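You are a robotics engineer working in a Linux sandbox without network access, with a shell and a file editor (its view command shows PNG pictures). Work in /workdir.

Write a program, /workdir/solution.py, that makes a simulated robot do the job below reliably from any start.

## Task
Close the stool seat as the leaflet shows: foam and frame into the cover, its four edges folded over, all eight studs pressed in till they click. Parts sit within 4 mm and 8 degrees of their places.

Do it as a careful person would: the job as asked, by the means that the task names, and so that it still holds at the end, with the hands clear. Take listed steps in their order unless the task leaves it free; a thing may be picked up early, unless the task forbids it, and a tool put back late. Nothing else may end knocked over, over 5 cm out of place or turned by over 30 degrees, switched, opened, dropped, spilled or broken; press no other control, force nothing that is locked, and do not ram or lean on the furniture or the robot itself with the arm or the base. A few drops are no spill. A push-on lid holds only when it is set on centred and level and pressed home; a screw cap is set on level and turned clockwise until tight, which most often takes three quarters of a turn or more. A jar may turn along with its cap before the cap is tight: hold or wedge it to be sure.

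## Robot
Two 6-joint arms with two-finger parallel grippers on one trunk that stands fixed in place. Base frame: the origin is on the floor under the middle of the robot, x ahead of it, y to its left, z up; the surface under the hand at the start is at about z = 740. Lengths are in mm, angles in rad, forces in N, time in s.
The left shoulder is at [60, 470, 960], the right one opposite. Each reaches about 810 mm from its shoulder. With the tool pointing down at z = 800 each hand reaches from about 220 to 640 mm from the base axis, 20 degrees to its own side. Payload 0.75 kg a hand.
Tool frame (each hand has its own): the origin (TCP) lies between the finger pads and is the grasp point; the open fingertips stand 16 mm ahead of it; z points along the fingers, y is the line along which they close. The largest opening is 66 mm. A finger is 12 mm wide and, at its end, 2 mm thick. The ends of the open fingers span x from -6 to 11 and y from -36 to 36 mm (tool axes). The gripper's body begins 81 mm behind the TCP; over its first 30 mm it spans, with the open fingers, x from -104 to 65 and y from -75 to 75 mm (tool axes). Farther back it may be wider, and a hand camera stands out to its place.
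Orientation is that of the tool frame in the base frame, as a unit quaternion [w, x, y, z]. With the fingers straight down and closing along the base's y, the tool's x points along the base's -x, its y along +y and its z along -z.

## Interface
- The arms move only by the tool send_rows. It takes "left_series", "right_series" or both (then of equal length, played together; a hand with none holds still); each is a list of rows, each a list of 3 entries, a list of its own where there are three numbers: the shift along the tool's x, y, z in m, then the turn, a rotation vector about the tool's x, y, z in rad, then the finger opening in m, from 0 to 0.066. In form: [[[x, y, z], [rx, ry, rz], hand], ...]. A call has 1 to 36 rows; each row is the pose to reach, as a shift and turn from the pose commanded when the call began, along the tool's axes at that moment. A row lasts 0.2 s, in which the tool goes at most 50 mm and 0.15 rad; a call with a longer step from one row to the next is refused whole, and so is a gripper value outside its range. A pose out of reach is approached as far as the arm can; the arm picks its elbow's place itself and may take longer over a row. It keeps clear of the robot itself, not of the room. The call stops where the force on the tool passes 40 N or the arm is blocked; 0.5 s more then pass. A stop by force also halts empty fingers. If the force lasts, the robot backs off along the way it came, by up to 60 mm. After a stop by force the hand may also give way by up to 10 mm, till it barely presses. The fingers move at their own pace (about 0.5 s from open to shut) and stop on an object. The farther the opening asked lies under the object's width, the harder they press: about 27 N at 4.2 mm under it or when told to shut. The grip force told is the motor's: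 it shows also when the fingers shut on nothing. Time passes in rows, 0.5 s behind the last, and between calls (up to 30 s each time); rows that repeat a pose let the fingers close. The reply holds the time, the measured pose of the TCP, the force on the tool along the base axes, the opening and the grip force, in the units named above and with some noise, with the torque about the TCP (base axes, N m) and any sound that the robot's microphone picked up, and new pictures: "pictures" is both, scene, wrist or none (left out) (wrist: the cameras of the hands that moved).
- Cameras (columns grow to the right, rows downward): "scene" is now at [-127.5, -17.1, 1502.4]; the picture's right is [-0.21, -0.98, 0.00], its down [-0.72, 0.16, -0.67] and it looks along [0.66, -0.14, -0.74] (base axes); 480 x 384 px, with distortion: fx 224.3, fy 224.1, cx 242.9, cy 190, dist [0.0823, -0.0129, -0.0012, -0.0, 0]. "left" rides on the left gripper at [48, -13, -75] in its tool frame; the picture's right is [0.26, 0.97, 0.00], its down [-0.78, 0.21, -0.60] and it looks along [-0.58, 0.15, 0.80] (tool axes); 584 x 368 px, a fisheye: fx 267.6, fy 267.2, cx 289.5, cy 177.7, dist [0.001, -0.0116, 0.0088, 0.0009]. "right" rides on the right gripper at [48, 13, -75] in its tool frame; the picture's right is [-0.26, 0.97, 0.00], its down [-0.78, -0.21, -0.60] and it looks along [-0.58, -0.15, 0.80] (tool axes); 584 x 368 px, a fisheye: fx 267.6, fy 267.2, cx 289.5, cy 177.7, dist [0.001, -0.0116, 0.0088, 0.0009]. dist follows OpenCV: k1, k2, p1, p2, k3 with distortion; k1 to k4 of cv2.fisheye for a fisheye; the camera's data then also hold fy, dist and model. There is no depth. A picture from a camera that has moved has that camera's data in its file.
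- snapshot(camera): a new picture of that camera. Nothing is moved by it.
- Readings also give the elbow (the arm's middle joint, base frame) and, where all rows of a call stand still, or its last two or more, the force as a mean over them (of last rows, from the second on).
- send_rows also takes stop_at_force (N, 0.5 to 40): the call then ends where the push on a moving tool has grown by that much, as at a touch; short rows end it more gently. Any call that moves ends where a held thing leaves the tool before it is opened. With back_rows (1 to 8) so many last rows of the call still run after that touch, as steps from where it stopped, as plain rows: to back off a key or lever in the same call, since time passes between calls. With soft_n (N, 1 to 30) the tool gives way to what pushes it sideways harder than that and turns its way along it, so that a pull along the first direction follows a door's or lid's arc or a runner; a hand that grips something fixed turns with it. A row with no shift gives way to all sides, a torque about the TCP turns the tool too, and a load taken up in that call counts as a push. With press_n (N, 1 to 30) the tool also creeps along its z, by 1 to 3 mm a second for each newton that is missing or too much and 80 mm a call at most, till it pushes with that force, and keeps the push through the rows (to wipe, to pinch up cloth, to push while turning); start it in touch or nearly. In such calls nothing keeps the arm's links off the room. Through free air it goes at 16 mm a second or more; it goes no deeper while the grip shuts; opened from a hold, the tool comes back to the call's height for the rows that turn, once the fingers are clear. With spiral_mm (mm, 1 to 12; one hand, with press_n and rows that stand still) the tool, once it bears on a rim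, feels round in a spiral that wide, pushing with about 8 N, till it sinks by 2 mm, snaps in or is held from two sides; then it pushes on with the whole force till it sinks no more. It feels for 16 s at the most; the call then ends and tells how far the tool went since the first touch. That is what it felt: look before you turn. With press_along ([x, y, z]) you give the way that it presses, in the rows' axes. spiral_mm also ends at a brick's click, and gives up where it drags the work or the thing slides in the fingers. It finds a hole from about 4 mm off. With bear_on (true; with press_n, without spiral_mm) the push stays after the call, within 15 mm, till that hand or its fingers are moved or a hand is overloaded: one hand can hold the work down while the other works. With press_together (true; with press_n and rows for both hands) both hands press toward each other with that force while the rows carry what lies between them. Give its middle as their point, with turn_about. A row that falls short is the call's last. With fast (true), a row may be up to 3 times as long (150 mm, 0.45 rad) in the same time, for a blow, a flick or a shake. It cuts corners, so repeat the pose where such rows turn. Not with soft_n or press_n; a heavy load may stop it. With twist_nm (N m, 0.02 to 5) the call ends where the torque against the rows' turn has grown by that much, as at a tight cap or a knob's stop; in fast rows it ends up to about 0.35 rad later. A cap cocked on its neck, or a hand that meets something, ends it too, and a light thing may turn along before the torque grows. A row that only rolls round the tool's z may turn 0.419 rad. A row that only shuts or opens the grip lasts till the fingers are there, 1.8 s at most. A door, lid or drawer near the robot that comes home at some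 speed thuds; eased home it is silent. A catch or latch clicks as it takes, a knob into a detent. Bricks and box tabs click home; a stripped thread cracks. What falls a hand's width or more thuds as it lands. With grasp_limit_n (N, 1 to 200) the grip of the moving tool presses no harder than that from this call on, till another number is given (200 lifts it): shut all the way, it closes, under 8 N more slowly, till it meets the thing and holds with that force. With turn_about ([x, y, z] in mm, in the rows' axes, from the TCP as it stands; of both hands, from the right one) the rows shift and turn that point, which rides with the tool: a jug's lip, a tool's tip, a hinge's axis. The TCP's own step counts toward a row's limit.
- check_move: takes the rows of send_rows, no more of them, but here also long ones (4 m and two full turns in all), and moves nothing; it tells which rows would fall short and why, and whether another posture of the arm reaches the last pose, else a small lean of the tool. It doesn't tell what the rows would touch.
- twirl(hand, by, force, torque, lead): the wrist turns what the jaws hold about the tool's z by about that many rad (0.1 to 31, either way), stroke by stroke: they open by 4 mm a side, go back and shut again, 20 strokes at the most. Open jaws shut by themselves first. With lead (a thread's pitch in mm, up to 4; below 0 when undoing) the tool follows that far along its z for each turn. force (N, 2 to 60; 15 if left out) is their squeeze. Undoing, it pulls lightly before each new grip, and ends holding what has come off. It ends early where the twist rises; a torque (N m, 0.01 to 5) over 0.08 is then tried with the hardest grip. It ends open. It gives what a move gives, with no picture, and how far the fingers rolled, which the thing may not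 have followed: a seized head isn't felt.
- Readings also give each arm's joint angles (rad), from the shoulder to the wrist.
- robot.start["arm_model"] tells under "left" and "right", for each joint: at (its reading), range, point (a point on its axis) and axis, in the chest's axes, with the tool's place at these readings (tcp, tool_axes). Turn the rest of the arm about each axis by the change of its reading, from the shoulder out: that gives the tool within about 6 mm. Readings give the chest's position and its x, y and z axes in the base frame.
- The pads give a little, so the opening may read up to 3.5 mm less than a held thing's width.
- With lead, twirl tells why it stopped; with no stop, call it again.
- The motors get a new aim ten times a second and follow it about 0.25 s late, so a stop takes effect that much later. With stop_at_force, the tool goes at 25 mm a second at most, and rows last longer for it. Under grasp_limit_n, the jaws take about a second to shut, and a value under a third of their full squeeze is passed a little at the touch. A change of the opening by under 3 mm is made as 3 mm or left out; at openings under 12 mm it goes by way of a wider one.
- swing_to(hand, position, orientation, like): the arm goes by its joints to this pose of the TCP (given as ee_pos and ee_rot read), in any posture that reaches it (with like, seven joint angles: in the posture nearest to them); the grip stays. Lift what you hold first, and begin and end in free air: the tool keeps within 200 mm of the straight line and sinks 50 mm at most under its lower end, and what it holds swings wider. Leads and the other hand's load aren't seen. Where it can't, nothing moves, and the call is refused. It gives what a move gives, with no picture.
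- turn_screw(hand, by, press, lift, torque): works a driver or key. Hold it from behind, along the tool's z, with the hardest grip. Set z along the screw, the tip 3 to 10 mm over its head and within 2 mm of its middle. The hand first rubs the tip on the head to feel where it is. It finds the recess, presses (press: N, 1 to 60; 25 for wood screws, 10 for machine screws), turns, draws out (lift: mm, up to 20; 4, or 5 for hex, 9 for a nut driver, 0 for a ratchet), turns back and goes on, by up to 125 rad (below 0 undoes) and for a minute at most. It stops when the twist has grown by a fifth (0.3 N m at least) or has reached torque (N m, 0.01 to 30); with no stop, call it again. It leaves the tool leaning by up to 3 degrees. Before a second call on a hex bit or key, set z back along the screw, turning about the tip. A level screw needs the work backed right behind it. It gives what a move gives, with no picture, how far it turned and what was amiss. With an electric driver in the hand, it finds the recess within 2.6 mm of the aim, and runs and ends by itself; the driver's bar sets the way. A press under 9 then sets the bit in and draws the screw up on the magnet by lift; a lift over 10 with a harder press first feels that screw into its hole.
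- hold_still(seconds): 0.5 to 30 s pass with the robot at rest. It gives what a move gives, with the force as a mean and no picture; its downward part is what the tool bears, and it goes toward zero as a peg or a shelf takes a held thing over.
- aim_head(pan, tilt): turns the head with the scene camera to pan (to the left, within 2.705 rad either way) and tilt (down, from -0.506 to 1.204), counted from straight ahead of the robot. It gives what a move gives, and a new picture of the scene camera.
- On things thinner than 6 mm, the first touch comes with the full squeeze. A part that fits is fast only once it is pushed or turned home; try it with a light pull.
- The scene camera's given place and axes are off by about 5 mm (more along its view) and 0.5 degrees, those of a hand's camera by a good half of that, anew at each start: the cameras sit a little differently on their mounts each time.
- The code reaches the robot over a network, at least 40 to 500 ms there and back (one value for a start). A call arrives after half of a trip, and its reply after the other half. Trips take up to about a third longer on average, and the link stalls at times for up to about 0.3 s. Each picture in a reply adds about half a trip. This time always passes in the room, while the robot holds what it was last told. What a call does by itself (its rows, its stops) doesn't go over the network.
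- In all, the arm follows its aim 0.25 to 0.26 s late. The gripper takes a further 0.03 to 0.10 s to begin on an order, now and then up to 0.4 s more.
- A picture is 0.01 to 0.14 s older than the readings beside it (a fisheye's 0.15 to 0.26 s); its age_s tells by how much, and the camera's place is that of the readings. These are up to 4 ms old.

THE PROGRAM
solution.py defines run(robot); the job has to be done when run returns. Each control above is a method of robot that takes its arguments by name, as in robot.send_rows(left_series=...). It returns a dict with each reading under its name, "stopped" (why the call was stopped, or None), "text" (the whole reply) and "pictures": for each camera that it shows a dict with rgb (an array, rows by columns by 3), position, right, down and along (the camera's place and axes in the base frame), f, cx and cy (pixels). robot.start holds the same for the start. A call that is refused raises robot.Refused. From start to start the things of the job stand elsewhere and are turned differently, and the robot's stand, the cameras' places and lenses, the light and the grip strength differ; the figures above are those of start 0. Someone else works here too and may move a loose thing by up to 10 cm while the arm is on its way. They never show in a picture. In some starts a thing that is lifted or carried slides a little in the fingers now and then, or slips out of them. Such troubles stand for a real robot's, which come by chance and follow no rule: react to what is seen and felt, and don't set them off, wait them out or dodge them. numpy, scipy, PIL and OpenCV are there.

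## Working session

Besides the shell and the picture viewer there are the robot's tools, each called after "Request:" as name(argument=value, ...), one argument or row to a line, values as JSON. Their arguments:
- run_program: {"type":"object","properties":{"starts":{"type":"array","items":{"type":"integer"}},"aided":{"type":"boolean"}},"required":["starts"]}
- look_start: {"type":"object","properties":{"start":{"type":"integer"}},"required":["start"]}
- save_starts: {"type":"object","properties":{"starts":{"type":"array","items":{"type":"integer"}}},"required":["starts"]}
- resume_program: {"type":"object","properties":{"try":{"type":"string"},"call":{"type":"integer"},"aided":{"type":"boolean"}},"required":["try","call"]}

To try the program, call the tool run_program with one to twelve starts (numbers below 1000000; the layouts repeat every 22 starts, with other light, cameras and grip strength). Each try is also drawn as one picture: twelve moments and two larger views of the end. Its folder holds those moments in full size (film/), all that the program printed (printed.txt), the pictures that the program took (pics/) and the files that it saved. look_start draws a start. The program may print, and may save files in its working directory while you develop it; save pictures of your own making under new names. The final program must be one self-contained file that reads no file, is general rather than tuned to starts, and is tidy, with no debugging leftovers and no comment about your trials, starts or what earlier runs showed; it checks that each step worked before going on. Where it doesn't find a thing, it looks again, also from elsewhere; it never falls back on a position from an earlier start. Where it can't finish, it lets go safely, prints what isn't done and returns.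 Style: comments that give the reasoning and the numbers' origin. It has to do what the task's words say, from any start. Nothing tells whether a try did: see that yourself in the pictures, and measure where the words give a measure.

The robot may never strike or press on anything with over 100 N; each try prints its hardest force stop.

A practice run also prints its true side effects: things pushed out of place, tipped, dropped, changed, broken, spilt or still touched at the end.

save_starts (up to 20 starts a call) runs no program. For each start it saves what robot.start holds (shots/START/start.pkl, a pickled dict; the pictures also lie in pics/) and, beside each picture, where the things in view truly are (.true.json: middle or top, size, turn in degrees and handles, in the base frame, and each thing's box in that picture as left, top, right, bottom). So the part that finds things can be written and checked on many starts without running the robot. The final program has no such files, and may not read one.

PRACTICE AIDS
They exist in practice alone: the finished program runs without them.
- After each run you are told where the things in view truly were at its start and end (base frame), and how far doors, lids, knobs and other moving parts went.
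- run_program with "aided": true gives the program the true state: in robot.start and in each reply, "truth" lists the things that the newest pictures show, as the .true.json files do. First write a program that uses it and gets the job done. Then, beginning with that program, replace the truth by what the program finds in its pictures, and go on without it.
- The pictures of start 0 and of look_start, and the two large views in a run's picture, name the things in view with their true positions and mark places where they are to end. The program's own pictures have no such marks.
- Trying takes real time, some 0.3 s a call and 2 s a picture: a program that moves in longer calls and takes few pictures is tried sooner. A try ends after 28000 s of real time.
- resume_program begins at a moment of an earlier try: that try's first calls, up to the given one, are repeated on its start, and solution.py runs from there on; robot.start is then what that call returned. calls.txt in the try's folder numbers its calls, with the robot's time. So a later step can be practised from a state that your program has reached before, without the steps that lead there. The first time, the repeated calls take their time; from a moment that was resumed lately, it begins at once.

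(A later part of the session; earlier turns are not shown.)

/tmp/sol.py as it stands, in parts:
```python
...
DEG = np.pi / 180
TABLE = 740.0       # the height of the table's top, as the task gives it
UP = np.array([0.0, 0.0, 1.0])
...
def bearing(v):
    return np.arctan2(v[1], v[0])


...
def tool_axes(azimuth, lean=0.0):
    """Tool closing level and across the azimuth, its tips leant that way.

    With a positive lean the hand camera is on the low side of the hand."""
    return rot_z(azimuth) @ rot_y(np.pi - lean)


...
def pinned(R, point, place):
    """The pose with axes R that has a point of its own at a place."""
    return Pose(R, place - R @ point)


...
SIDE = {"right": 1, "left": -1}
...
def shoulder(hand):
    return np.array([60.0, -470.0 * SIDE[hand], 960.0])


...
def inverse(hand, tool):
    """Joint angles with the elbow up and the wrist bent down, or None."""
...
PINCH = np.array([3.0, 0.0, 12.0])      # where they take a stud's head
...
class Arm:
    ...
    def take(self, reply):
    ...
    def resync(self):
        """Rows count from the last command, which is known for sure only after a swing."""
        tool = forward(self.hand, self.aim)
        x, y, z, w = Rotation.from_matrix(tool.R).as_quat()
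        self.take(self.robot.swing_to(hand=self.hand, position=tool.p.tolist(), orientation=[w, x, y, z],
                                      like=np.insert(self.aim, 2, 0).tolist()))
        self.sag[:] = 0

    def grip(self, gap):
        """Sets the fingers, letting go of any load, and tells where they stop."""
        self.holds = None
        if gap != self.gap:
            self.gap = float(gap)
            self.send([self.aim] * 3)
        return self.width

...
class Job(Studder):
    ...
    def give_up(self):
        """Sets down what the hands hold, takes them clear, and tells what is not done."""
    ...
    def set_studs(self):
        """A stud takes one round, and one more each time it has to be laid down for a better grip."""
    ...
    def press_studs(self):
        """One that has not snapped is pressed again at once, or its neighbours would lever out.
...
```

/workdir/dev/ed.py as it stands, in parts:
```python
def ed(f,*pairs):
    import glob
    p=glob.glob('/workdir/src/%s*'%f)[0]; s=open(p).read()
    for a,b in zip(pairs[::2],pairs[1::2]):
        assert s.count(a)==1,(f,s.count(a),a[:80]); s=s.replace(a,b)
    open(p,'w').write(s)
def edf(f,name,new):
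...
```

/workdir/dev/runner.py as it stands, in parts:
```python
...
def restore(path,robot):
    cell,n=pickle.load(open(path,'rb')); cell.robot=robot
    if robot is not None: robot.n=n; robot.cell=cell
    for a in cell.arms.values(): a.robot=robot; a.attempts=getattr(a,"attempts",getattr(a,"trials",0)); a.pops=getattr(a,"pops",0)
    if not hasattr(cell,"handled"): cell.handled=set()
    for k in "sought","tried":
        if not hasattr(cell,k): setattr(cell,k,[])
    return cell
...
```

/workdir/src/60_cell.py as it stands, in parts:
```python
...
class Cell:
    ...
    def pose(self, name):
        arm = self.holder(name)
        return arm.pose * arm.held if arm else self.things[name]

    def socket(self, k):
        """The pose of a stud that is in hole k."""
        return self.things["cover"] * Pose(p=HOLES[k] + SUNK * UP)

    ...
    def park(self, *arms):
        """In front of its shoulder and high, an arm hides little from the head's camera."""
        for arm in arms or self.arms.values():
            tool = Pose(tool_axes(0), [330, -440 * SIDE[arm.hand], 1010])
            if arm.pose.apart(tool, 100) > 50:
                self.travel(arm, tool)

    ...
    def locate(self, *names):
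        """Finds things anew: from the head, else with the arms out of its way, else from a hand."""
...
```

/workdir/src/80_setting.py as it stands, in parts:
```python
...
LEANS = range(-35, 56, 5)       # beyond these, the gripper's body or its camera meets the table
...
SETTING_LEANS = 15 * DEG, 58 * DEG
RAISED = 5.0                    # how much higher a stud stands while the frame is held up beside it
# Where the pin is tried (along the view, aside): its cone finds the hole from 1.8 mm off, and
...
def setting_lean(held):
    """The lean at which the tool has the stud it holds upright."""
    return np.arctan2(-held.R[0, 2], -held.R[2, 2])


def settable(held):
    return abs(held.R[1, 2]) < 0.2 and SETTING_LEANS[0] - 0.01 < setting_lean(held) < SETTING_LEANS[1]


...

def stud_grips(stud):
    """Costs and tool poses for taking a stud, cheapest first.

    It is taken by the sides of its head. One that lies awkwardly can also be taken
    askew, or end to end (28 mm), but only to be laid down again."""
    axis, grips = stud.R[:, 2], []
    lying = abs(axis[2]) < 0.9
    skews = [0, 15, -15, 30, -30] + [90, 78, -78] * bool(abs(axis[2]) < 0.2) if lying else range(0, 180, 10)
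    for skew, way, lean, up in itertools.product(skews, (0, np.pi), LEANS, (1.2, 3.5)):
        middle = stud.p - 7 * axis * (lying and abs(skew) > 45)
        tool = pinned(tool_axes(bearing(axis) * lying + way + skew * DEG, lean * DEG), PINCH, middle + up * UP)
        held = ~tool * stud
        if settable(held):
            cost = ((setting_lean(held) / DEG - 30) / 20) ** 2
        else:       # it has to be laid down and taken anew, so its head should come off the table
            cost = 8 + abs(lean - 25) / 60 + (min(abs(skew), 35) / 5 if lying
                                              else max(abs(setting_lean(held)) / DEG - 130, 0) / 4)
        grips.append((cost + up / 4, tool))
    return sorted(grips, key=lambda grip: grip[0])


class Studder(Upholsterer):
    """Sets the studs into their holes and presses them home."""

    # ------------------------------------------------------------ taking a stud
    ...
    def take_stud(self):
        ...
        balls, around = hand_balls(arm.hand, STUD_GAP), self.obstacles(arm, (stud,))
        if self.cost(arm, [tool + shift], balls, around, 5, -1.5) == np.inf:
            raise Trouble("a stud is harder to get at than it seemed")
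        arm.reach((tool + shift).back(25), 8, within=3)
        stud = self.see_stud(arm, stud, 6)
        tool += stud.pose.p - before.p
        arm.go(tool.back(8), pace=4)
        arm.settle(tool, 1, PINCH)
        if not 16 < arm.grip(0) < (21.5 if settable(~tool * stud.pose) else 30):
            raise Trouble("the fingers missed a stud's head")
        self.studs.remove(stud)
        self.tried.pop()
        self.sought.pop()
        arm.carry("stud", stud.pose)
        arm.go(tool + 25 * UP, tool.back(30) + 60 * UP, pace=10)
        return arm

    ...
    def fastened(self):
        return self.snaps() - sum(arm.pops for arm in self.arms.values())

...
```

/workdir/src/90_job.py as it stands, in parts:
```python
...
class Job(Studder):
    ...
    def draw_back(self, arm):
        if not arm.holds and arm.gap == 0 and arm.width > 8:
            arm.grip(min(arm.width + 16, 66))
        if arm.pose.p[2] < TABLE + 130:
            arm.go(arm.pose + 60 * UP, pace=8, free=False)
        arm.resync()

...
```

```bash
cd /workdir && cat dev/t_far.py dev/t_far2.py; cat dev/stub.py dev/exp.py; cat dev/ed.py; cat dev/tr.sh; ls runs | tail -5
```

```text
from pl import *
c=ck('068_start84',400)
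print({k:P(v) for k,v in c.things.items()}, c.wall)
L=log('068_start84'); print([ (t['name'],t['centre'],t['yaw']) for e in L[:30] for t in e['reply'].get('truth') or [] if t['name']=='leaflet'][:1])
for a in c.arms.values():
    a.holds=None; a.read=inverse(a.hand,Pose(tool_axes(0), [330, -440 * SIDE[a.hand], 1010]))
c.things['leaflet']=level(686,-62,-2*DEG); c.tried=[]; c.sought=[]
def lying(x,y,yaw,tilt=90,h=10): return Stud(Pose(rot_z(yaw*DEG)@rot_y(tilt*DEG),[x,y,TABLE+h]),True,16)
if __name__=='__main__':
  for yaw in range(-60,61,15):
    s=lying(724,180,yaw); c.studs=[s]; r=c.plan_stud(s)
    arm=c.arms['left']; n=0; reach=0; best_=None
    around, balls = c.obstacles(arm, (s, c.other(arm))), hand_balls(arm.hand, STUD_GAP)
    for cost,tool in stud_grips(s.pose):
        q=inverse('left',tool)
        if q is not None:
            n+=1
            if within_range(q):
                reach+=1; g=around.gaps(arm_balls('left',q,balls)); m=min(g[:20].min(),g[20:].min()-8)
                if best_ is None or m>best_[0]: best_=(round(m,1),int(g.argmin()),np.round(q,2),round(np.arccos(-tool.R[2,2])/DEG))
    print(yaw,r[0],n,reach,best_)
from t_far import *
import time
def cover(stud_at,label,leaf):
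    c.things.pop('leaflet',None)
    if leaf: c.things['leaflet']=level(663.5,-61,-2*DEG)
    print(label)
    for r in (690,705,715,725,732,738,744):
        row=''
        for yaw in range(-180,180,10):
            s=stud_at(*(shoulder('left')+r*heading(-23.6*DEG))[:2],yaw); c.studs=[s]
            k=c.plan_stud(s)[0]; row+='.' if k==np.inf else 'S' if k<8 else 'x'
        print(r,row)
t=time.time()
cover(lying,'lying free',0); cover(lying,'lying leaflet',1); cover(lambda x,y,yaw:lying(x,y,yaw,0,21),'upright free',0)
print(time.time()-t)
import sys; sys.path.insert(0,'/workdir/dev')
from runner import run
def experiment(robot):
    c=Job(robot); robot.cell=c
    try: c.run()
    except Trouble as e:
        print('GIVING UP',e); c.give_up()
    print('snaps',c.fastened(),'clicked',c.clicked)
def ed(f,*pairs):
    import glob
    p=glob.glob('/workdir/src/%s*'%f)[0]; s=open(p).read()
    for a,b in zip(pairs[::2],pairs[1::2]):
        assert s.count(a)==1,(f,s.count(a),a[:80]); s=s.replace(a,b)
    open(p,'w').write(s)
def edf(f,name,new):
    "replaces a whole def"
    import glob,re
    p=glob.glob('/workdir/src/%s*'%f)[0]; L=open(p).read().split('\n')
    i=[k for k,l in enumerate(L) if re.match(r'\s*def %s\('%name,l)]; assert len(i)==1,(name,i); i=i[0]
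    ind=len(L[i])-len(L[i].lstrip()); j=i+1
    while j<len(L) and (not L[j].strip() or len(L[j])-len(L[j].lstrip())>ind): j+=1
    while not L[j-1].strip(): j-=1
    if not new.strip(): 
        while j<len(L) and not L[j].strip() and j<len(L)-2: j+=1
        L[i:j]=[]
    else: L[i:j]=new.strip('\n').split('\n')
    open(p,'w').write('\n'.join(L))
#!/bin/bash
# short view of a trace: tr.sh RUN FROM TO [width]
cat $(ls -d /workdir/runs/$1* | head -1)/trace.txt | awk -v a=${2:-0} -v b=${3:-9999} '$1>=a && $1<=b' | grep -v "checkpoint\|sight -> block\|fit ->\|grip -> .* 66 \|grip -> .* 36 \|known; $" | cut -c1-${4:-170}
069_start206
069_start207
069_start208
069_start209
069_start21
```

```bash
cd /workdir && cat src/27_studs.py | head -40; grep -n "PINCH =\|TIP =" src/*.py; cat runs/069_start21/printed.txt | head -30
```

```text
# ---------------------------------------------------------------- seeing studs
# A stud's origin is the middle of its head, and its pin points along its -z. Its
# profiles (radius, height) are measured in pictures of one held in the fingers.

def turned_shape(profile):
    return np.array([r * heading(a) + z * UP for r, z in profile for a in np.arange(36) * 10 * DEG])


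STUD_HEAD = turned_shape([(8.5, 7), (10, 4.4), (10, -5.2)])
STUD_PIN = turned_shape([(3.1, -5.2), (2.9, -18.7), (1.6, -21)])
STUD_BALLS = np.array([(0, 0, 0.5, 10.5), (0, 0, -12, 3.5), (0, 0, -18, 3.5)])
PIN_TIP = np.array([0.0, 0.0, -21.0])
SUNK = SEAT_TOP + 6.0           # the origin's height in the cover, with the head on the eyelet
# How a stud can rest (tilt, its origin's height): on its pin, on pin and rim, on its side, on its head.
RESTS = ((0, 21.0), (62, 11.3), (90, 10.0), (180, 7.0))
LEANING = ((0, 17.0), (42, 12.0))       # with its pin in an eyelet, but not in the frame
ON_BLOCK = ((0, 5.2),)                  # with its head on a block, and its pin in a hole or over the edge
BLUR = 0.6                              # how far grain and shade shift the edge of a stud on the table
RING = np.array([heading(a)[:2] for a in np.arange(12) * 30 * DEG])


def silhouette(pic, stud):
    """The outline of a stud, in its own axes, as the picture's camera sees it."""
    shapes = STUD_HEAD, STUD_PIN
    pixels = [pic.project(stud(shape)).astype(np.float32) for shape in shapes]
    rings = [cv2.convexHull(uv, returnPoints=False)[:, 0] for uv in pixels]
    parts = []
    for k, (shape, uv, ring) in enumerate(zip(shapes, pixels, rings)):
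        closed = np.r_[ring, ring[0]]
        along = np.r_[0, np.cumsum(np.linalg.norm(np.diff(uv[closed], axis=0), axis=1))]
        s = np.linspace(0, along[-1], (40, 24)[k], endpoint=False)
        points, ahead, behind = (np.array([np.interp(s + d, along, c, period=along[-1])
                                           for c in shape[closed].T]).T for d in (0, 0.7, -0.7))
        part = Outline(points, unit(ahead - behind), unit(shape.mean(0) - points),
                       unit((~stud)(pic.camera.p)), k)
        other = pixels[1 - k][rings[1 - k]]         # where head and pin overlap there is no edge
        parts.append(part.only(np.array([cv2.pointPolygonTest(other, (float(u), float(v)), True) < -1.5
                                         for u, v in pic.project(stud(points))])))
    return joined(parts)

src/25_shapes.py:78:TIP = np.array([3.0, 0.0, 16.0])        # midway between the fingertips' ends, in tool axes
src/25_shapes.py:79:PINCH = np.array([3.0, 0.0, 12.0])      # where they take a stud's head
src/27_studs.py:12:PIN_TIP = np.array([0.0, 0.0, -21.0])
setting a stud: a stud is not where it was
setting a stud: a stud is cornered
setting a stud: a stud is cornered
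setting a stud: a stud is cornered
setting a stud: a stud is cornered
setting a stud: a stud is cornered
setting a stud: a stud is cornered
setting a stud: a stud is cornered
setting a stud: a stud is cornered
setting a stud: a stud is cornered
setting a stud: a stud is cornered
setting a stud: a stud is cornered
setting a stud: a stud is cornered
Giving up at setting a stud.
getting clear: a place is out of the left arm's reach
Not done: setting 1 of the studs, pressing 8 of the studs home.
```

```bash
cd /workdir/dev && cat > /tmp/e1.py <<'EOF'
import sys; sys.path.insert(0,'/workdir/dev')
from ed import *
edf('80','stud_grips','''
def stud_grips(stud):
    """Costs and tool poses for taking a stud, cheapest first.

    It is taken by the sides of its head. One that lies awkwardly can also be taken
    askew, or end to end (28 mm), but only to be laid down again."""
    axis, grips, leans = stud.R[:, 2], [], LEANS
    lying = abs(axis[2]) < 0.9
    skews = [0, 15, -15, 30, -30] + [90, 78, -78] * bool(abs(axis[2]) < 0.2) if lying else range(0, 180, 10)
    if min(np.linalg.norm(stud.p - shoulder(hand)) for hand in SIDE) > STRETCH:
        skews, leans = range(-90, 90, 6), np.arange(30, 58, 1.5)
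    for skew, way, lean, up in itertools.product(skews, (0, np.pi), leans, (1.2, 3.5)):
        middle = stud.p - 7 * axis * (lying and abs(skew) > 45)
        tool = pinned(tool_axes(bearing(axis) * lying + way + skew * DEG, lean * DEG), PINCH, middle + up * UP)
        held = ~tool * stud
        if settable(held):
            cost = ((setting_lean(held) / DEG - 30) / 20) ** 2
        elif lying:     # half askew it turns in the closing fingers
            cost = 8 + abs(lean - 25) / 60 + min(abs(skew), 35) / 5 + 3 * (35 < abs(skew) < 75)
        else:           # it has to be laid down and taken anew, so its head should come off the table
            cost = 8 + abs(lean - 25) / 60 + max(abs(setting_lean(held)) / DEG - 130, 0) / 4
        grips.append((cost + up / 4, tool))
    return sorted(grips, key=lambda grip: grip[0])
''')
ed('80','''RAISED = 5.0 ''','''STRETCH = 725.0                 # farther from its shoulder an arm has but a few degrees' choice of how to hold its hand
RAISED = 5.0 ''',
'''        if not 16 < arm.grip(0) < (21.5 if settable(~tool * stud.pose) else 30):
''','''        least, most = (16, 21.5) if settable(~tool * stud.pose) else (10, 31)
        if not least < arm.grip(0) < most:
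''')
ed('90','''        if arm.pose.p[2] < TABLE + 130:
''','''        if arm.pose.p[2] < TABLE + 130 and inverse(arm.hand, arm.pose + 60 * UP) is not None:
''')
EOF
python3 /tmp/e1.py && cat pl.py | head -30 && time python3 t_far2.py
```

```text
import sys; sys.path.insert(0,'/workdir/dev')
from runner import *
def rd(run): return sorted(glob.glob(f'/workdir/runs/{run}*'),key=len)[0]
def log(run):
    f=open(rd(run)+'/log.pkl','rb'); L=[]
    while f.peek(1): L.append(pickle.load(f))
    return L[0] if isinstance(L[0],list) else L
def ck(run,n):
    fs=[f for f in sorted(glob.glob(rd(run)+'/ck_[0-9]*.pkl')) if int(f[-8:-4])<=n]
    return restore(fs[-1],None)
def pics(L,c):
    if isinstance(L,str): L=log(L)
    out={}
    for e in L:
        for h,d in (e['reply'].get('pictures') or {}).items():
            p=Picture(h,d)
            if h!='scene':
                if h+'_finger_gap' not in e['reply']: continue
                p.q=read_joints(e['reply'],h); p.gap=e['reply'][h+'_finger_gap']
            p.n=e['n']; p.truth=e['reply'].get('truth'); p.tag=e.get('tag'); p.reply=e['reply']
            if c is not None:
                c.map.correct(p)
                if h!='scene': c.arms[h].mask(p,4)
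            out[p.n]=p
    return out
def at(c,L,n):
    "sets the arms' readings to those of call n"
    for a in c.arms.values():
        R=[e['reply'] for e in L if e['n']<=n and a.hand+'_ee_pos' in e['reply']]
        if R: a.take(R[-1])
{'cover': '(369.7 -14.5 741.1 y88.9 t0.1)', 'leaflet': '(637.5 -105.1 739.9 y-5.4 t0.0)', 'block left': '(542.0 301.3 739.7 y89.9 t0.1)', 'block right': '(539.7 -359.8 741.2 y89.5 t0.2)'} -618.0
[('leaflet', [735.0, -114.0, 873.0], -95.0)]
lying free
690 SxxxxxxxxxxxxxxxxxxxxxxxxxxxxxxSSSxS
705 xxxxxxxxxxxxxxxxxxxxxxxxxxxxxxxxxxxx
715 xxxxxxxxxxxxxxxxxxxxxxxxxxxxxxxxxxxx
725 xxxxxxxxxxxxxxxxxxxxxxxxxxxxxxxxxxxx
732 xx.x...xxxxxxxxxxxxxxxxxxx...xxxxxxx
738 ............x.......................
744 ....................................
lying leaflet
690 SxxxxxxxxxxxxxxxxxxxxxxxxxxxxxxSSSxS
705 xxxxxxxxxxxxxxxxxxxxxxxxxxxxxxxxxxxx
715 xxxxxxxxxxxxxxxxxxxxxxxxxxxxxxxxxxxx
725 xxxxxxxxxxxxxxxxxxxxxxxxxxxxxxxxxxxx
732 x......xxxxxx.xx.xxxxxxxx....xx.xx.x
738 ....................................
744 ....................................
upright free
690 SSSSSSSSSSSSSSSSSSSSSSSSSSSSSSSSSSSS
705 SSSSSSSSSSSSSSSSSSSSSSSSSSSSSSSSSSSS
715 SSSSSSSSSSSSSSSSSSSSSSSSSSSSSSSSSSSS
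725 SSSSSSSSSSSSSSSSSSSSSSSSSSSSSSSSSSSS
732 SSSSSSSSSSSSSSSSSSSSSSSSSSSSSSSSSSSS
738 SSSSSSSSSSSSSSSSSSSSSSSSSSSSSSSSSSSS
744 ....................................
78.31805610656738
real	1m19.613s
user	1m19.252s
sys	0m0.220s
```

```bash
cd /workdir && awk 'length>120' src/*.py; cp dev/stub.py solution.py; cat dev/runner.py | head -80
```

```text
# dev wrapper: logs all calls, keeps checkpoints; experiments live in /workdir/dev/exp.py
import sys,os,time,traceback,types,functools; sys.path.insert(0,'/workdir/dev')
import lib
from lib import *
TR=[]   # trace lines
class Rec:
    def __init__(s,robot): s.r=robot; s.start=robot.start; s.Refused=robot.Refused; s.log=open('log.pkl','wb'); s.pics=0; s.n=0; s.stack=[]; s.truth={}; s.studs=[]; s.cell=None; s.note(robot.start)
    def note(s,r):
        T=[t for t in (r.get('truth') or []) if isinstance(t,dict) and 'name' in t]
        for t in T: s.truth[t['name']]=t
        if T: s.studs=[t for t in T if t['name']=='seat stud']
    def __getattr__(s,name):
        f=getattr(s.r,name)
        def call(**k):
            r=f(**k); s.n+=1; s.note(r)
            pickle.dump(dict(n=s.n,call=name,args=k,reply=r,tag='/'.join(s.stack),aims={h:a.aim.copy() for h,a in s.cell.arms.items()} if s.cell else None),s.log); s.pics+=len(r.get('pictures') or {})
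            if r.get('heard') or r.get('stopped'): trace(s,'!! heard',r.get('heard'),'stopped',r.get('stopped'),'/'.join(s.stack))
            return r
        return call
def trace(r,*a):
    TR.append('%4d '%r.n+'  '*len(r.stack)+' '.join(('%.2f'%x if isinstance(x,(float,np.floating)) else str(x)) for x in a))
def checkpoint(cell,name):
    r=cell.robot; cell.robot=None
    for a in cell.arms.values(): a.robot=None
    pickle.dump((cell,r.n),open(f'ck_{name}.pkl','wb')); cell.robot=r
    for a in cell.arms.values(): a.robot=r
    trace(r,'checkpoint',name)
def restore(path,robot):
    cell,n=pickle.load(open(path,'rb')); cell.robot=robot
    if robot is not None: robot.n=n; robot.cell=cell
    for a in cell.arms.values(): a.robot=robot; a.attempts=getattr(a,"attempts",getattr(a,"trials",0)); a.pops=getattr(a,"pops",0)
    if not hasattr(cell,"handled"): cell.handled=set()
    for k in "sought","tried":
        if not hasattr(cell,k): setattr(cell,k,[])
    return cell
def P(p): return '(%.1f %.1f %.1f y%.1f t%.1f)'%(*p.p,p.yaw/DEG,p.tilt/DEG)
LONG={'cover':'sewn seat cover','foam':'cored foam cushion','frame':'webbed stool frame'}
def T(r,name):
    t=r.truth.get(LONG.get(name,name)); return '' if not t else 'T(%g %g %g y%g t%g)'%(*t['centre'],t['yaw'],t['tilt'])
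def TS(r,p,d=40): return ' '.join('T(%g %g %g t%g)'%(*t['centre'],t['tilt']) for t in r.studs if np.linalg.norm(np.array(t['centre'][:2])-p[:2])<d)
def F(f): return 'None' if not f else 'n%d/%d s%.2f %s'%(f.count,len(f.seen),f.share,P(f.pose))
def short(x):
    if isinstance(x,Arm): return x.hand
    if isinstance(x,Pose): return P(x)
    if isinstance(x,Stud): return 'stud'+P(x.pose)+' sure=%s pin=%d'%(x.sure,x.pin)
    if isinstance(x,(str,int,float,np.integer)): return str(x)
    if isinstance(x,np.ndarray) and x.size<4: return str(x)
    if isinstance(x,Picture): return 'pic:'+x.name
    if isinstance(x,(tuple,list)) and len(x)<4: return '['+', '.join(short(y) for y in x)+']'
    return '.'
def hook(cls,name,after=None,enter=True,ck=None):
    f=getattr(cls,name)
    @functools.wraps(f)
    def g(self,*a,**k):
        r=self.robot
        if not isinstance(r,Rec): return f(self,*a,**k)
        if ck: checkpoint(self,'%04d'%r.n)
        if enter: trace(r,name,*map(short,a))
        r.stack.append(name)
        try: out=f(self,*a,**k)
        except Trouble as e:
            r.stack.pop(); trace(r,'TROUBLE in',name,e) if not getattr(e,'told',0) else 0; e.told=1; raise
        except BaseException: r.stack.pop(); raise
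        r.stack.pop()
        if after and after(self,r,out,*a): trace(r,name,'->',after(self,r,out,*a))
        return out
    setattr(cls,name,g)
def hooks():
    for n in 'put_in fold set_stud press_stud survey'.split(): hook(Job,n,ck=True)
    for n in 'rake smooth draw_cover make_room clamp take_part watch sweep calibrate seek study take_stud lay_down recover'.split(): hook(Job,n)
    hook(Job,'locate',lambda c,r,o,*a:' '.join(n+P(c.things[n])+T(r,n) for n in a),False)
    hook(Job,'sight',lambda c,r,o,pic,n,*a:n+' '+F(o)+T(r,n)+'',False)
    hook(Job,'fit',lambda c,r,o,pic,n,*a:n+' held '+pic.name+' '+F(o)+str(o.x[6:] if o else '') if c.holder(n) else None,False)
    hook(Job,'see_load',lambda c,r,o,arm,*a:F(o)+T(r,arm.holds)+' rel'+P(~c.things['cover']*c.pose(arm.holds))+' F%s'%arm.force,False)
    hook(Job,'see_room',lambda c,r,o,*a:'wall %.0f '%c.wall+' '.join(n+P(p) for n,p in c.things.items() if 'block' in n or 'leaf' in n),False)
    hook(Job,'note_studs',lambda c,r,o,*a:'%d known; '%len(c.studs)+' '.join('%s(%.0f %.0f %.0f t%.0f p%d)'%('' if s.sure else '?',*s.pose.p,s.pose.tilt/DEG,s.pin) for s in o),False)
    hook(Job,'see_stud',lambda c,r,o,*a:short(o)+TS(r,o.pose.p,18),False)
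    hook(Job,'see_held',lambda c,r,o,arm:'held%s lean %.1f %s world%s tip%s'%(arm.held.p,setting_lean(arm.held)/DEG,o[1],P(arm.pose*arm.held),(arm.pose*arm.held)(PIN_TIP))+TS(r,arm.pose.p,25),False)
    hook(Job,'see_eyelet',lambda c,r,o,*a:str(o),False)
    hook(Job,'see_seated',lambda c,r,o,*a:P(o)+TS(r,o.p,18),False)
```

Request:
run_program(
  starts=[21,43,65],
  aided=true,
)

```text
start 21: the program ran to its end; ended at 1342 s after 724 calls; force stops 0; side effects: none; picture: runs/071_start21/film.png
truly, at the start (base frame, mm): sewn seat cover middle [391.0, -12.0, 764.0], turned -84.0 degrees; cored foam cushion middle [345.0, 299.0, 760.0], turned 2.0 degrees; webbed stool frame middle [353.0, -422.0, 750.0], turned -6.0 degrees; seat stud middle [605.0, 427.0, 754.0], turned -163.0 degrees; seat stud middle [637.0, 193.0, 754.0], turned -29.0 degrees; seat stud middle [554.0, 176.0, 754.0], turned 102.0 degrees; seat stud middle [514.0, 408.0, 754.0], turned -123.0 degrees; seat stud middle [611.0, -283.0, 754.0], turned -115.0 degrees; seat stud middle [608.0, -399.0, 754.0], turned 77.0 degrees; left cover edge middle [374.0, 147.0, 790.0], turned to 132.0 degrees (shut 0.0, open 140.0); front cover edge middle [246.0, -28.0, 790.0], turned to 132.0 degrees (shut 0.0, open 140.0); right cover edge middle [408.0, -172.0, 790.0], turned to 132.0 degrees (shut 0.0, open 140.0); back cover edge middle [536.0, 3.0, 790.0], turned to 132.0 degrees (shut 0.0, open 140.0); stud block middle [546.0, 300.0, 752.0], turned -90.0 degrees; stud block middle [546.0, -360.0, 752.0], turned -90.0 degrees
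truly, at the end (base frame, mm): sewn seat cover middle [373.0, 7.0, 764.0], turned -90.0 degrees; cored foam cushion middle [375.0, 7.0, 764.0], turned -90.0 degrees; webbed stool frame middle [373.0, 8.0, 794.0], turned 90.0 degrees; seat stud middle [475.0, 77.0, 806.0], turned 103.0 degrees; seat stud middle [432.0, 124.0, 806.0], turned 30.0 degrees; seat stud middle [271.0, 78.0, 806.0], turned 59.0 degrees; seat stud middle [316.0, 125.0, 806.0], turned -147.0 degrees; seat stud middle [431.0, -110.0, 806.0], turned -78.0 degrees; seat stud middle [271.0, -62.0, 806.0], turned 28.0 degrees; seat stud middle [475.0, -63.0, 806.0], turned -179.0 degrees; seat stud middle [315.0, -109.0, 806.0], turned -155.0 degrees; stud block middle [546.0, -360.0, 752.0], turned -90.0 degrees; stud block middle [546.0, 300.0, 752.0], turned -90.0 degrees; left cover edge middle [373.0, 135.0, 803.0], turned to -0.0 degrees (shut 0.0, open 140.0); right cover edge middle [372.0, -121.0, 803.0], turned to -0.0 degrees (shut 0.0, open 140.0); notched rail middle [418.0, 785.0, 764.0], turned -90.0 degrees
truly, parts that move: left cover edge turns from 0 (shut) to 140 (open) degrees: 132 at the start, -0 to 132.6 on the way, -0 at the end; front cover edge turns from 0 (shut) to 140 (open) degrees: 132 at the start, -0 to 132.3 on the way, -0 at the end; right cover edge turns from 0 (shut) to 140 (open) degrees: 132 at the start, -0 to 132.7 on the way, -0 at the end; back cover edge turns from 0 (shut) to 140 (open) degrees: 132 at the start, -0 to 132.5 on the way, -0 at the end
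setting a stud: a stud is not where it was
snaps 8 clicked {0, 1, 2, 3, 4, 5, 6, 7}
calls 724 pics 131 real 1270 s cpu 45

start 43: the program ran to its end; ended at 1345 s after 671 calls; force stops 0; side effects: none; picture: runs/071_start43/film.png
truly, at the start (base frame, mm): sewn seat cover middle [391.0, -12.0, 764.0], turned -84.0 degrees; cored foam cushion middle [345.0, 299.0, 760.0], turned 2.0 degrees; webbed stool frame middle [353.0, -422.0, 750.0], turned -6.0 degrees; seat stud middle [605.0, 427.0, 754.0], turned -163.0 degrees; seat stud middle [637.0, 193.0, 754.0], turned -29.0 degrees; seat stud middle [554.0, 176.0, 754.0], turned 102.0 degrees; seat stud middle [514.0, 408.0, 754.0], turned -123.0 degrees; seat stud middle [611.0, -283.0, 754.0], turned -115.0 degrees; seat stud middle [608.0, -399.0, 754.0], turned 77.0 degrees; seat stud middle [574.0, -115.0, 754.0], turned 177.0 degrees; right cover edge middle [408.0, -172.0, 790.0], turned to 132.0 degrees (shut 0.0, open 140.0); front cover edge middle [246.0, -28.0, 790.0], turned to 132.0 degrees (shut 0.0, open 140.0); left cover edge middle [374.0, 147.0, 790.0], turned to 132.0 degrees (shut 0.0, open 140.0); back cover edge middle [536.0, 3.0, 790.0], turned to 132.0 degrees (shut 0.0, open 140.0); stud block middle [546.0, -360.0, 752.0], turned -90.0 degrees; leaflet middle [761.0, -64.0, 873.0], turned -92.0 degrees
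truly, at the end (base frame, mm): sewn seat cover middle [369.0, 8.0, 764.0], turned -91.0 degrees; cored foam cushion middle [371.0, 7.0, 764.0], turned -91.0 degrees; webbed stool frame middle [369.0, 9.0, 794.0], turned 89.0 degrees; seat stud middle [428.0, 126.0, 806.0], turned -139.0 degrees; seat stud middle [472.0, 78.0, 806.0], turned -115.0 degrees; seat stud middle [268.0, 80.0, 806.0], turned 68.0 degrees; seat stud middle [312.0, 127.0, 806.0], turned -145.0 degrees; seat stud middle [310.0, -107.0, 806.0], turned -35.0 degrees; seat stud middle [266.0, -60.0, 806.0], turned 121.0 degrees; seat stud middle [426.0, -108.0, 806.0], turned 87.0 degrees; seat stud middle [470.0, -62.0, 806.0], turned -177.0 degrees; stud block middle [546.0, -360.0, 752.0], turned -90.0 degrees; stud block middle [546.0, 300.0, 752.0], turned -90.0 degrees; left cover edge middle [371.0, 136.0, 803.0], turned to -0.0 degrees (shut 0.0, open 140.0); right cover edge middle [368.0, -120.0, 803.0], turned to -0.0 degrees (shut 0.0, open 140.0); notched rail middle [418.0, 785.0, 764.0], turned -90.0 degrees
truly, parts that move: right cover edge turns from 0 (shut) to 140 (open) degrees: 132 at the start, -0 to 132.7 on the way, -0 at the end; front cover edge turns from 0 (shut) to 140 (open) degrees: 132 at the start, -0 to 132.3 on the way, -0 at the end; left cover edge turns from 0 (shut) to 140 (open) degrees: 132 at the start, -0 to 132.6 on the way, -0 at the end; back cover edge turns from 0 (shut) to 140 (open) degrees: 132 at the start, -0 to 132.5 on the way, -0 at the end
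setting a stud: a stud is not where it was
snaps 8 clicked {0, 1, 2, 3, 4, 5, 6, 7}
calls 671 pics 130 real 1280 s cpu 47

start 65: the program ran to its end; ended at 1358 s after 691 calls; force stops 0; side effects: none; picture: runs/071_start65/film.png
truly, at the start (base frame, mm): sewn seat cover middle [391.0, -12.0, 764.0], turned -84.0 degrees; cored foam cushion middle [345.0, 299.0, 760.0], turned 2.0 degrees; webbed stool frame middle [353.0, -422.0, 750.0], turned -6.0 degrees; seat stud middle [637.0, 193.0, 754.0], turned -29.0 degrees; seat stud middle [554.0, 176.0, 754.0], turned 102.0 degrees; seat stud middle [514.0, 408.0, 754.0], turned -123.0 degrees; seat stud middle [611.0, -283.0, 754.0], turned -115.0 degrees; seat stud middle [608.0, -399.0, 754.0], turned 77.0 degrees; right cover edge middle [408.0, -172.0, 790.0], turned to 132.0 degrees (shut 0.0, open 140.0); front cover edge middle [246.0, -28.0, 790.0], turned to 132.0 degrees (shut 0.0, open 140.0); left cover edge middle [374.0, 147.0, 790.0], turned to 132.0 degrees (shut 0.0, open 140.0); back cover edge middle [536.0, 3.0, 790.0], turned to 132.0 degrees (shut 0.0, open 140.0); stud block middle [546.0, -360.0, 752.0], turned -90.0 degrees
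truly, at the end (base frame, mm): sewn seat cover middle [371.0, 8.0, 764.0], turned -91.0 degrees; cored foam cushion middle [373.0, 7.0, 764.0], turned -91.0 degrees; webbed stool frame middle [372.0, 8.0, 794.0], turned 89.0 degrees; seat stud middle [475.0, 76.0, 806.0], turned 111.0 degrees; seat stud middle [432.0, 124.0, 806.0], turned -124.0 degrees; seat stud middle [271.0, 80.0, 806.0], turned 158.0 degrees; seat stud middle [316.0, 126.0, 806.0], turned -87.0 degrees; seat stud middle [427.0, -110.0, 806.0], turned -171.0 degrees; seat stud middle [268.0, -60.0, 806.0], turned 29.0 degrees; seat stud middle [311.0, -108.0, 806.0], turned -161.0 degrees; seat stud middle [472.0, -64.0, 806.0], turned 179.0 degrees; stud block middle [546.0, -360.0, 752.0], turned -90.0 degrees; stud block middle [546.0, 300.0, 752.0], turned -90.0 degrees; left cover edge middle [374.0, 136.0, 803.0], turned to -0.0 degrees (shut 0.0, open 140.0); right cover edge middle [368.0, -120.0, 803.0], turned to -0.0 degrees (shut 0.0, open 140.0); notched rail middle [418.0, 785.0, 764.0], turned -90.0 degrees
truly, parts that move: right cover edge turns from 0 (shut) to 140 (open) degrees: 132 at the start, -0 to 132.7 on the way, -0 at the end; front cover edge turns from 0 (shut) to 140 (open) degrees: 132 at the start, -0 to 132.3 on the way, -0 at the end; left cover edge turns from 0 (shut) to 140 (open) degrees: 132 at the start, -0 to 132.6 on the way, -0 at the end; back cover edge turns from 0 (shut) to 140 (open) degrees: 132 at the start, -0 to 132.5 on the way, -0 at the end
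setting a stud: a stud is not in its hole
setting a stud: a stud is not where it was
snaps 8 clicked {0, 1, 2, 3, 4, 5, 6, 7}
calls 691 pics 131 real 1234 s cpu 48
```

```bash
cd /workdir; grep -n "not where it was" runs/071_start21/trace.txt runs/071_start43/trace.txt runs/071_start65/trace.txt; n=$(grep "not where it was" runs/071_start21/trace.txt | head -1 | awk '{print $1}'); dev/tr.sh 071_start21 $((n-6)) $((n+70)) 200
```

```text
runs/071_start21/trace.txt:234: 399     TROUBLE in see_stud a stud is not where it was
runs/071_start43/trace.txt:181: 287     TROUBLE in see_stud a stud is not where it was
runs/071_start65/trace.txt:260: 434       TROUBLE in see_stud a stud is not where it was
 393   lower -> True 1.1@4.7/0.0 1.5@3.9/0.0 0.6@1.5/0.0 0.4@1.4/0.0 0.3@-1.5/0.0 0.5@-1.4/0.0 0.5@-3.2/0.0 0.9@-6.1/-0.6 1.3@-6.5/0.5 0.3@-8.1/1.8 0.8@-11.6/1.4 0.8@-14.2/0.7 Fz[1 2 3 2 1 2 2 1 4 5 2
 396   see_seated -> (429.8 -115.6 813.9 y89.1 t0.5)T(431 -111 807 t0)
 396 set_stud
 396   take_stud
 399     TROUBLE in see_stud a stud is not where it was
 399 recover
 404   locate -> cover(376.2 1.2 740.3 y88.9 t0.0)T(375 6 764 y-91 t0)
 404 set_stud
 404   take_stud
 406       note_studs -> 2 known; (642 184 760 t1 p8)
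 406     see_stud -> stud(641.5 183.5 760.2 y159.7 t0.6) sure=True pin=8T(637 193 754 t0)
 408       note_studs -> 2 known; (641 185 762 t1 p9)
 408     see_stud -> stud(640.9 184.6 762.2 y159.7 t0.7) sure=True pin=9T(637 193 754 t0)
 415     grip -> left 0 18.5 at [642.47 182.55 761.03] F[11.4 -4.4  0.3]
 417   see_held -> held[ 4.31  0.43 11.65] lean 31.4 True world(630.9 197.9 850.4 y-50.2 t1.1) tip[630.71 198.25 829.44]T(629 206 841 t1)
 417   plan_setting -> [6, 0.11952070612713583]
 419     see_held -> held[ 4.3   0.38 11.89] lean 31.1 True world(436.8 116.2 863.6 y7.3 t0.4) tip[436.88 116.37 842.59]T(435 121 856 t1)
 419   see_eyelet -> [435.79 117.47 808.8 ]
 423     see_held -> held[ 4.26  0.43 12.14] lean 30.0 True world(435.0 117.7 837.0 y7.2 t1.0) tip[435.4  117.64 816.02]T(433 123 830 t1)
 423   see_eyelet -> [435.49 117.35 809.05]
 435   lower -> True 0.4@5.0/0.0 0.6@5.1/0.0 0.2@3.3/0.0 0.6@-0.1/0.0 0.7@-1.7/0.0 0.2@-2.2/0.0 0.3@-2.3/0.0 0.2@-5.7/-0.4 0.4@-8.0/-0.9 0.2@-9.4/-0.9 0.4@-10.6/0.0 0.5@-13.9/-0.4 Fz[2 2 2 2 3 3 2 2 2
 438   see_seated -> (436.8 117.5 813.8 y88.9 t1.0)T(434 123 807 t0)
 438 set_stud
 438   take_stud
 438     study stud(613.2 -508.2 751.5 y-48.7 t89.3) sure=True pin=0
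 441         note_studs -> 1 known; (606 -500 759 t1 p7)
 441       see_stud -> stud(606.1 -500.2 758.8 y172.0 t1.3) sure=True pin=7T(610 -496 754 t0)
 443         note_studs -> 1 known; (605 -504 757 t1 p7)
 443       see_stud -> stud(605.2 -503.5 756.6 y172.1 t0.6) sure=True pin=7T(610 -496 754 t0)
 445         note_studs -> 1 known; (608 -503 757 t4 p7)
 445       see_stud -> stud(608.0 -503.3 756.6 y172.1 t3.6) sure=True pin=7T(610 -496 754 t0)
 449       note_studs -> 1 known; (607 -502 757 t3 p7)
 449     see_stud -> stud(606.8 -502.3 757.3 y172.0 t3.4) sure=True pin=7T(610 -496 754 t0)
 451       note_studs -> 1 known; (607 -501 759 t1 p8)
 451     see_stud -> stud(606.8 -500.8 758.7 y172.0 t0.7) sure=True pin=8T(610 -496 754 t0)
 461     grip -> right 0 18.3 at [ 608.4  -502.2   756.92] F[-8.5 -2.1  3.5]
 463   see_held -> held[ 3.82 -0.57 13.35] lean 30.6 True world(599.1 -487.8 843.1 y-60.0 t0.7) tip[ 598.87 -487.74  822.1 ]T(602 -482 838 t0)
 463   plan_setting -> [3, 1.4618717170303634]
 465     see_held -> held[ 3.89 -0.52 13.3 ] lean 30.7 True world(475.5 -71.9 865.5 y83.9 t1.0) tip[475.75 -72.08 844.51]T(478 -70 860 t1)
 465   see_eyelet -> [472.58 -68.61 808.66]
 469     see_held -> held[ 4.   -0.47 13.15] lean 30.9 True world(473.1 -68.3 837.7 y83.7 t0.1) tip[473.1  -68.32 816.7 ]T(476 -66 832 t1)
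 469   see_eyelet -> [472.68 -69.01 808.55]
```

```bash
cd /workdir && tail -5 runs/069_start21/calls.txt | cut -c1-200; ls runs/071_start21/ | grep ck_ | tr '\n' ' '; sed -n 80,120p dev/runner.py
```

```text
606 1229.8 s send_rows
607 1231.0 s swing_to
608 1235.5 s send_rows
609 1236.3 s swing_to
610 1237.1 s swing_to
ck_0000.pkl ck_0056.pkl ck_0099.pkl ck_0146.pkl ck_0159.pkl ck_0204.pkl ck_0217.pkl ck_0231.pkl ck_0265.pkl ck_0297.pkl ck_0330.pkl ck_0365.pkl ck_0396.pkl ck_0404.pkl ck_0438.pkl ck_0484.pkl ck_0553.pkl ck_0587.pkl ck_0626.pkl ck_0653.pkl ck_0687.pkl ck_0696.pkl ck_0704.pkl ck_0712.pkl     hook(Job,'see_seated',lambda c,r,o,*a:P(o)+TS(r,o.p,18),False)
    hook(Job,'inspect',lambda c,r,o,*a:str(c.folded)+' seat'+P(c.frame_seat)+T(r,'frame')+T(r,'foam')+str([(n[:5],t['now']) for n,t in r.truth.items() if 'edge' in n]),False)
    hook(Job,'lower',lambda c,r,o,arm,h:str(o)+' '+' '.join('%.1f@%.1f/%.1f'%(np.hypot(*d[:2]),d[2],d[3]) for d in c.dbg)+' Fz'+str(np.array(c.dbg)[:,4].round().astype(int)),False)
    hook(Job,'plan_setting',lambda c,r,o,*a:short(o),False)
    hook(Arm,'grip',lambda a,r,o,g:'%s %s %.1f at %s F%s'%(a.hand,g,o,a.pose(TIP),a.force),False)
    hook(Arm,'push',lambda a,r,o,g:'%s at %s F%s'%(a.hand,a.pose(TIP),a.force),False)
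def run(robot):
    r=Rec(robot); ns=dict(globals()); t=time.time(); hooks()
    try:
        exec(compile(open('/workdir/dev/exp.py').read(),'exp.py','exec'),ns); ns['experiment'](r)
    except Trouble as e: print("GAVE UP",e)
    except Exception: traceback.print_exc(limit=-4,file=sys.stdout)
    r.log.close(); open('trace.txt','w').write('\n'.join(TR)+'\n')
    print('calls',r.n,'pics',r.pics,'real %.0f s'%(time.time()-t),'cpu %.0f'%time.process_time())
```

```bash
cd /workdir && cat > dev/exp.py <<'EOF'
def experiment(robot):
    c=restore('/workdir/runs/071_start21/ck_0438.pkl',robot); robot.n=610
    for a in c.arms.values():
        a.take(robot.start); a.aim=a.read.copy(); a.holds=None; a.gap=66.0 if a.width>60 else a.width; a.resync(); a.grip(66)
    c.studs=[]; c.sought=[]; c.tried=[]
    c.filled=set(); c.locate('cover')
    T_=robot.studs; print([t['centre'] for t in T_])
    c.filled={k for k in range(8) if any(np.linalg.norm(np.array(t['centre'][:2])-c.socket(k).p[:2])<20 for t in T_)}
    print(c.filled)
    try:
        c.set_studs(); c.press_studs(); c.park()
    except Trouble as e:
        print('GIVING UP',e); c.give_up()
    print('snaps',c.fastened(),'clicked',c.clicked)
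EOF
```

```text
(no output)
```

Request:
resume_program(
  try="069_start21",
  call=610,
  aided=true,
)

```text
start 21: the program ran to its end; ended at 1469 s after 98 calls; force stops 0; side effects: none; picture: runs/072_start21/film.png
truly, at the start (base frame, mm): sewn seat cover middle [391.0, -12.0, 764.0], turned -84.0 degrees; cored foam cushion middle [345.0, 299.0, 760.0], turned 2.0 degrees; webbed stool frame middle [353.0, -422.0, 750.0], turned -6.0 degrees; seat stud middle [605.0, 427.0, 754.0], turned -163.0 degrees; seat stud middle [637.0, 193.0, 754.0], turned -29.0 degrees; seat stud middle [554.0, 176.0, 754.0], turned 102.0 degrees; seat stud middle [514.0, 408.0, 754.0], turned -123.0 degrees; seat stud middle [611.0, -283.0, 754.0], turned -115.0 degrees; seat stud middle [608.0, -399.0, 754.0], turned 77.0 degrees; left cover edge middle [374.0, 147.0, 790.0], turned to 132.0 degrees (shut 0.0, open 140.0); front cover edge middle [246.0, -28.0, 790.0], turned to 132.0 degrees (shut 0.0, open 140.0); right cover edge middle [408.0, -172.0, 790.0], turned to 132.0 degrees (shut 0.0, open 140.0); back cover edge middle [536.0, 3.0, 790.0], turned to 132.0 degrees (shut 0.0, open 140.0); stud block middle [546.0, 300.0, 752.0], turned -90.0 degrees; stud block middle [546.0, -360.0, 752.0], turned -90.0 degrees
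truly, at the end (base frame, mm): sewn seat cover middle [374.0, 5.0, 764.0], turned -91.0 degrees; cored foam cushion middle [375.0, 5.0, 764.0], turned -91.0 degrees; webbed stool frame middle [373.0, 6.0, 794.0], turned 89.0 degrees; seat stud middle [272.0, 77.0, 807.0], turned 145.0 degrees; seat stud middle [724.0, 180.0, 750.0], turned -100.0 degrees; seat stud middle [316.0, 124.0, 807.0], turned 168.0 degrees; seat stud middle [430.0, -112.0, 807.0], turned -91.0 degrees; seat stud middle [475.0, -65.0, 807.0], turned 162.0 degrees; seat stud middle [270.0, -63.0, 807.0], turned 93.0 degrees; seat stud middle [314.0, -110.0, 807.0], turned 101.0 degrees; stud block middle [546.0, -360.0, 752.0], turned -90.0 degrees; stud block middle [546.0, 300.0, 752.0], turned -90.0 degrees; left cover edge middle [375.0, 133.0, 803.0], turned to -0.0 degrees (shut 0.0, open 140.0); right cover edge middle [373.0, -123.0, 803.0], turned to -0.0 degrees (shut 0.0, open 140.0); notched rail middle [418.0, 785.0, 764.0], turned -90.0 degrees
truly, parts that move: left cover edge turns from 0 (shut) to 140 (open) degrees: 132 at the start, -0 to 132.6 on the way, -0 at the end; front cover edge turns from 0 (shut) to 140 (open) degrees: 132 at the start, -0 to 132.3 on the way, 0.6 at the end; right cover edge turns from 0 (shut) to 140 (open) degrees: 132 at the start, -0 to 132.7 on the way, -0 at the end; back cover edge turns from 0 (shut) to 140 (open) degrees: 132 at the start, -0 to 132.5 on the way, -0 at the end
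[[272.0, 77.0, 807.0], [724.0, 180.0, 750.0], [316.0, 124.0, 807.0], [432.0, 123.0, 807.0], [430.0, -112.0, 807.0], [475.0, -65.0, 807.0], [270.0, -63.0, 807.0], [314.0, -110.0, 807.0]]
{0, 1, 3, 4, 5, 6, 7}
setting a stud: a stud is cornered
setting a stud: a stud is cornered
setting a stud: a stud is cornered
setting a stud: a stud is cornered
setting a stud: a stud is cornered
setting a stud: a stud is cornered
setting a stud: a stud is cornered
setting a stud: a stud is cornered
setting a stud: a stud is cornered
setting a stud: a stud is cornered
setting a stud: a stud is cornered
setting a stud: a stud is cornered
GIVING UP setting a stud
Not done: setting 1 of the studs, pressing 8 of the studs home.
snaps 0 clicked set()
calls 708 pics 29 real 195 s cpu 34
```

```bash
cd /workdir && dev/tr.sh 072_start21 0 660 200 | head -60
```

```text
 613 locate -> cover(374.8 0.6 740.3 y89.1 t0.0)T(374 5 764 y-91 t0)
 613 set_stud
 613   take_stud
 613     sweep 1 14
 614       locate -> cover(374.7 0.5 740.3 y89.1 t0.0)T(374 5 764 y-91 t0)
 623       note_studs -> 1 known; (739 168 749 t88 p0)
 623     study stud(739.4 168.0 748.5 y-8.1 t88.3) sure=True pin=0
 625         note_studs -> 1 known; (739 166 747 t88 p10)
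 625       see_stud -> stud(739.0 166.2 746.8 y-14.4 t87.5) sure=True pin=10
 625     make_room stud(739.0 166.2 746.8 y-14.4 t87.5) sure=True pin=10
 625     rake stud(739.0 166.2 746.8 y-14.4 t87.5) sure=True pin=10
 625     TROUBLE in rake a stud is cornered
 625 recover
 632   locate -> cover(374.7 0.5 740.3 y89.1 t0.0)T(374 5 764 y-91 t0)
 632 set_stud
 632   take_stud
 632     study stud(739.0 166.2 746.8 y-14.4 t87.5) sure=True pin=10
 634         note_studs -> 1 known; (739 171 748 t88 p10)
 634       see_stud -> stud(738.8 171.1 748.2 y-15.5 t88.1) sure=True pin=10T(724 180 750 t90)
 634     make_room stud(738.8 171.1 748.2 y-15.5 t88.1) sure=True pin=10
 634     rake stud(738.8 171.1 748.2 y-15.5 t88.1) sure=True pin=10
 634     TROUBLE in rake a stud is cornered
 634 recover
 639   locate -> cover(374.8 0.4 740.3 y89.1 t0.0)T(374 5 764 y-91 t0)
 639 set_stud
 639   take_stud
 639     study stud(738.8 171.1 748.2 y-15.5 t88.1) sure=True pin=10
 641         note_studs -> 1 known; (739 165 746 t87 p12)
 641       see_stud -> stud(738.9 165.0 745.8 y-13.7 t87.0) sure=True pin=12
 641     make_room stud(738.9 165.0 745.8 y-13.7 t87.0) sure=True pin=12
 641     rake stud(738.9 165.0 745.8 y-13.7 t87.0) sure=True pin=12
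 641     TROUBLE in rake a stud is cornered
 641 recover
 645   locate -> cover(374.7 0.5 740.3 y89.1 t0.0)T(374 5 764 y-91 t0)
 645 set_stud
 645   take_stud
 645     study stud(738.9 165.0 745.8 y-13.7 t87.0) sure=True pin=12
 647         note_studs -> 1 known; (741 168 745 t87 p12)
 647       see_stud -> stud(741.3 167.5 745.1 y-13.6 t87.0) sure=True pin=12
 647     make_room stud(741.3 167.5 745.1 y-13.6 t87.0) sure=True pin=12
 647     rake stud(741.3 167.5 745.1 y-13.6 t87.0) sure=True pin=12
 647     TROUBLE in rake a stud is cornered
 647 recover
 652   locate -> cover(374.7 0.5 740.3 y89.1 t0.0)T(374 5 764 y-91 t0)
 652 set_stud
 652   take_stud
 652     study stud(741.3 167.5 745.1 y-13.6 t87.0) sure=True pin=12
 654         note_studs -> 1 known; (740 170 746 t87 p12)
 654       see_stud -> stud(740.2 169.8 745.9 y-14.2 t87.5) sure=True pin=12
 654     make_room stud(740.2 169.8 745.9 y-14.2 t87.5) sure=True pin=12
 654     rake stud(740.2 169.8 745.9 y-14.2 t87.5) sure=True pin=12
 654     TROUBLE in rake a stud is cornered
 654 recover
 659   locate -> cover(374.7 0.5 740.3 y89.1 t0.0)T(374 5 764 y-91 t0)
 659 set_stud
 659   take_stud
 659     study stud(740.2 169.8 745.9 y-14.2 t87.5) sure=True pin=12
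```

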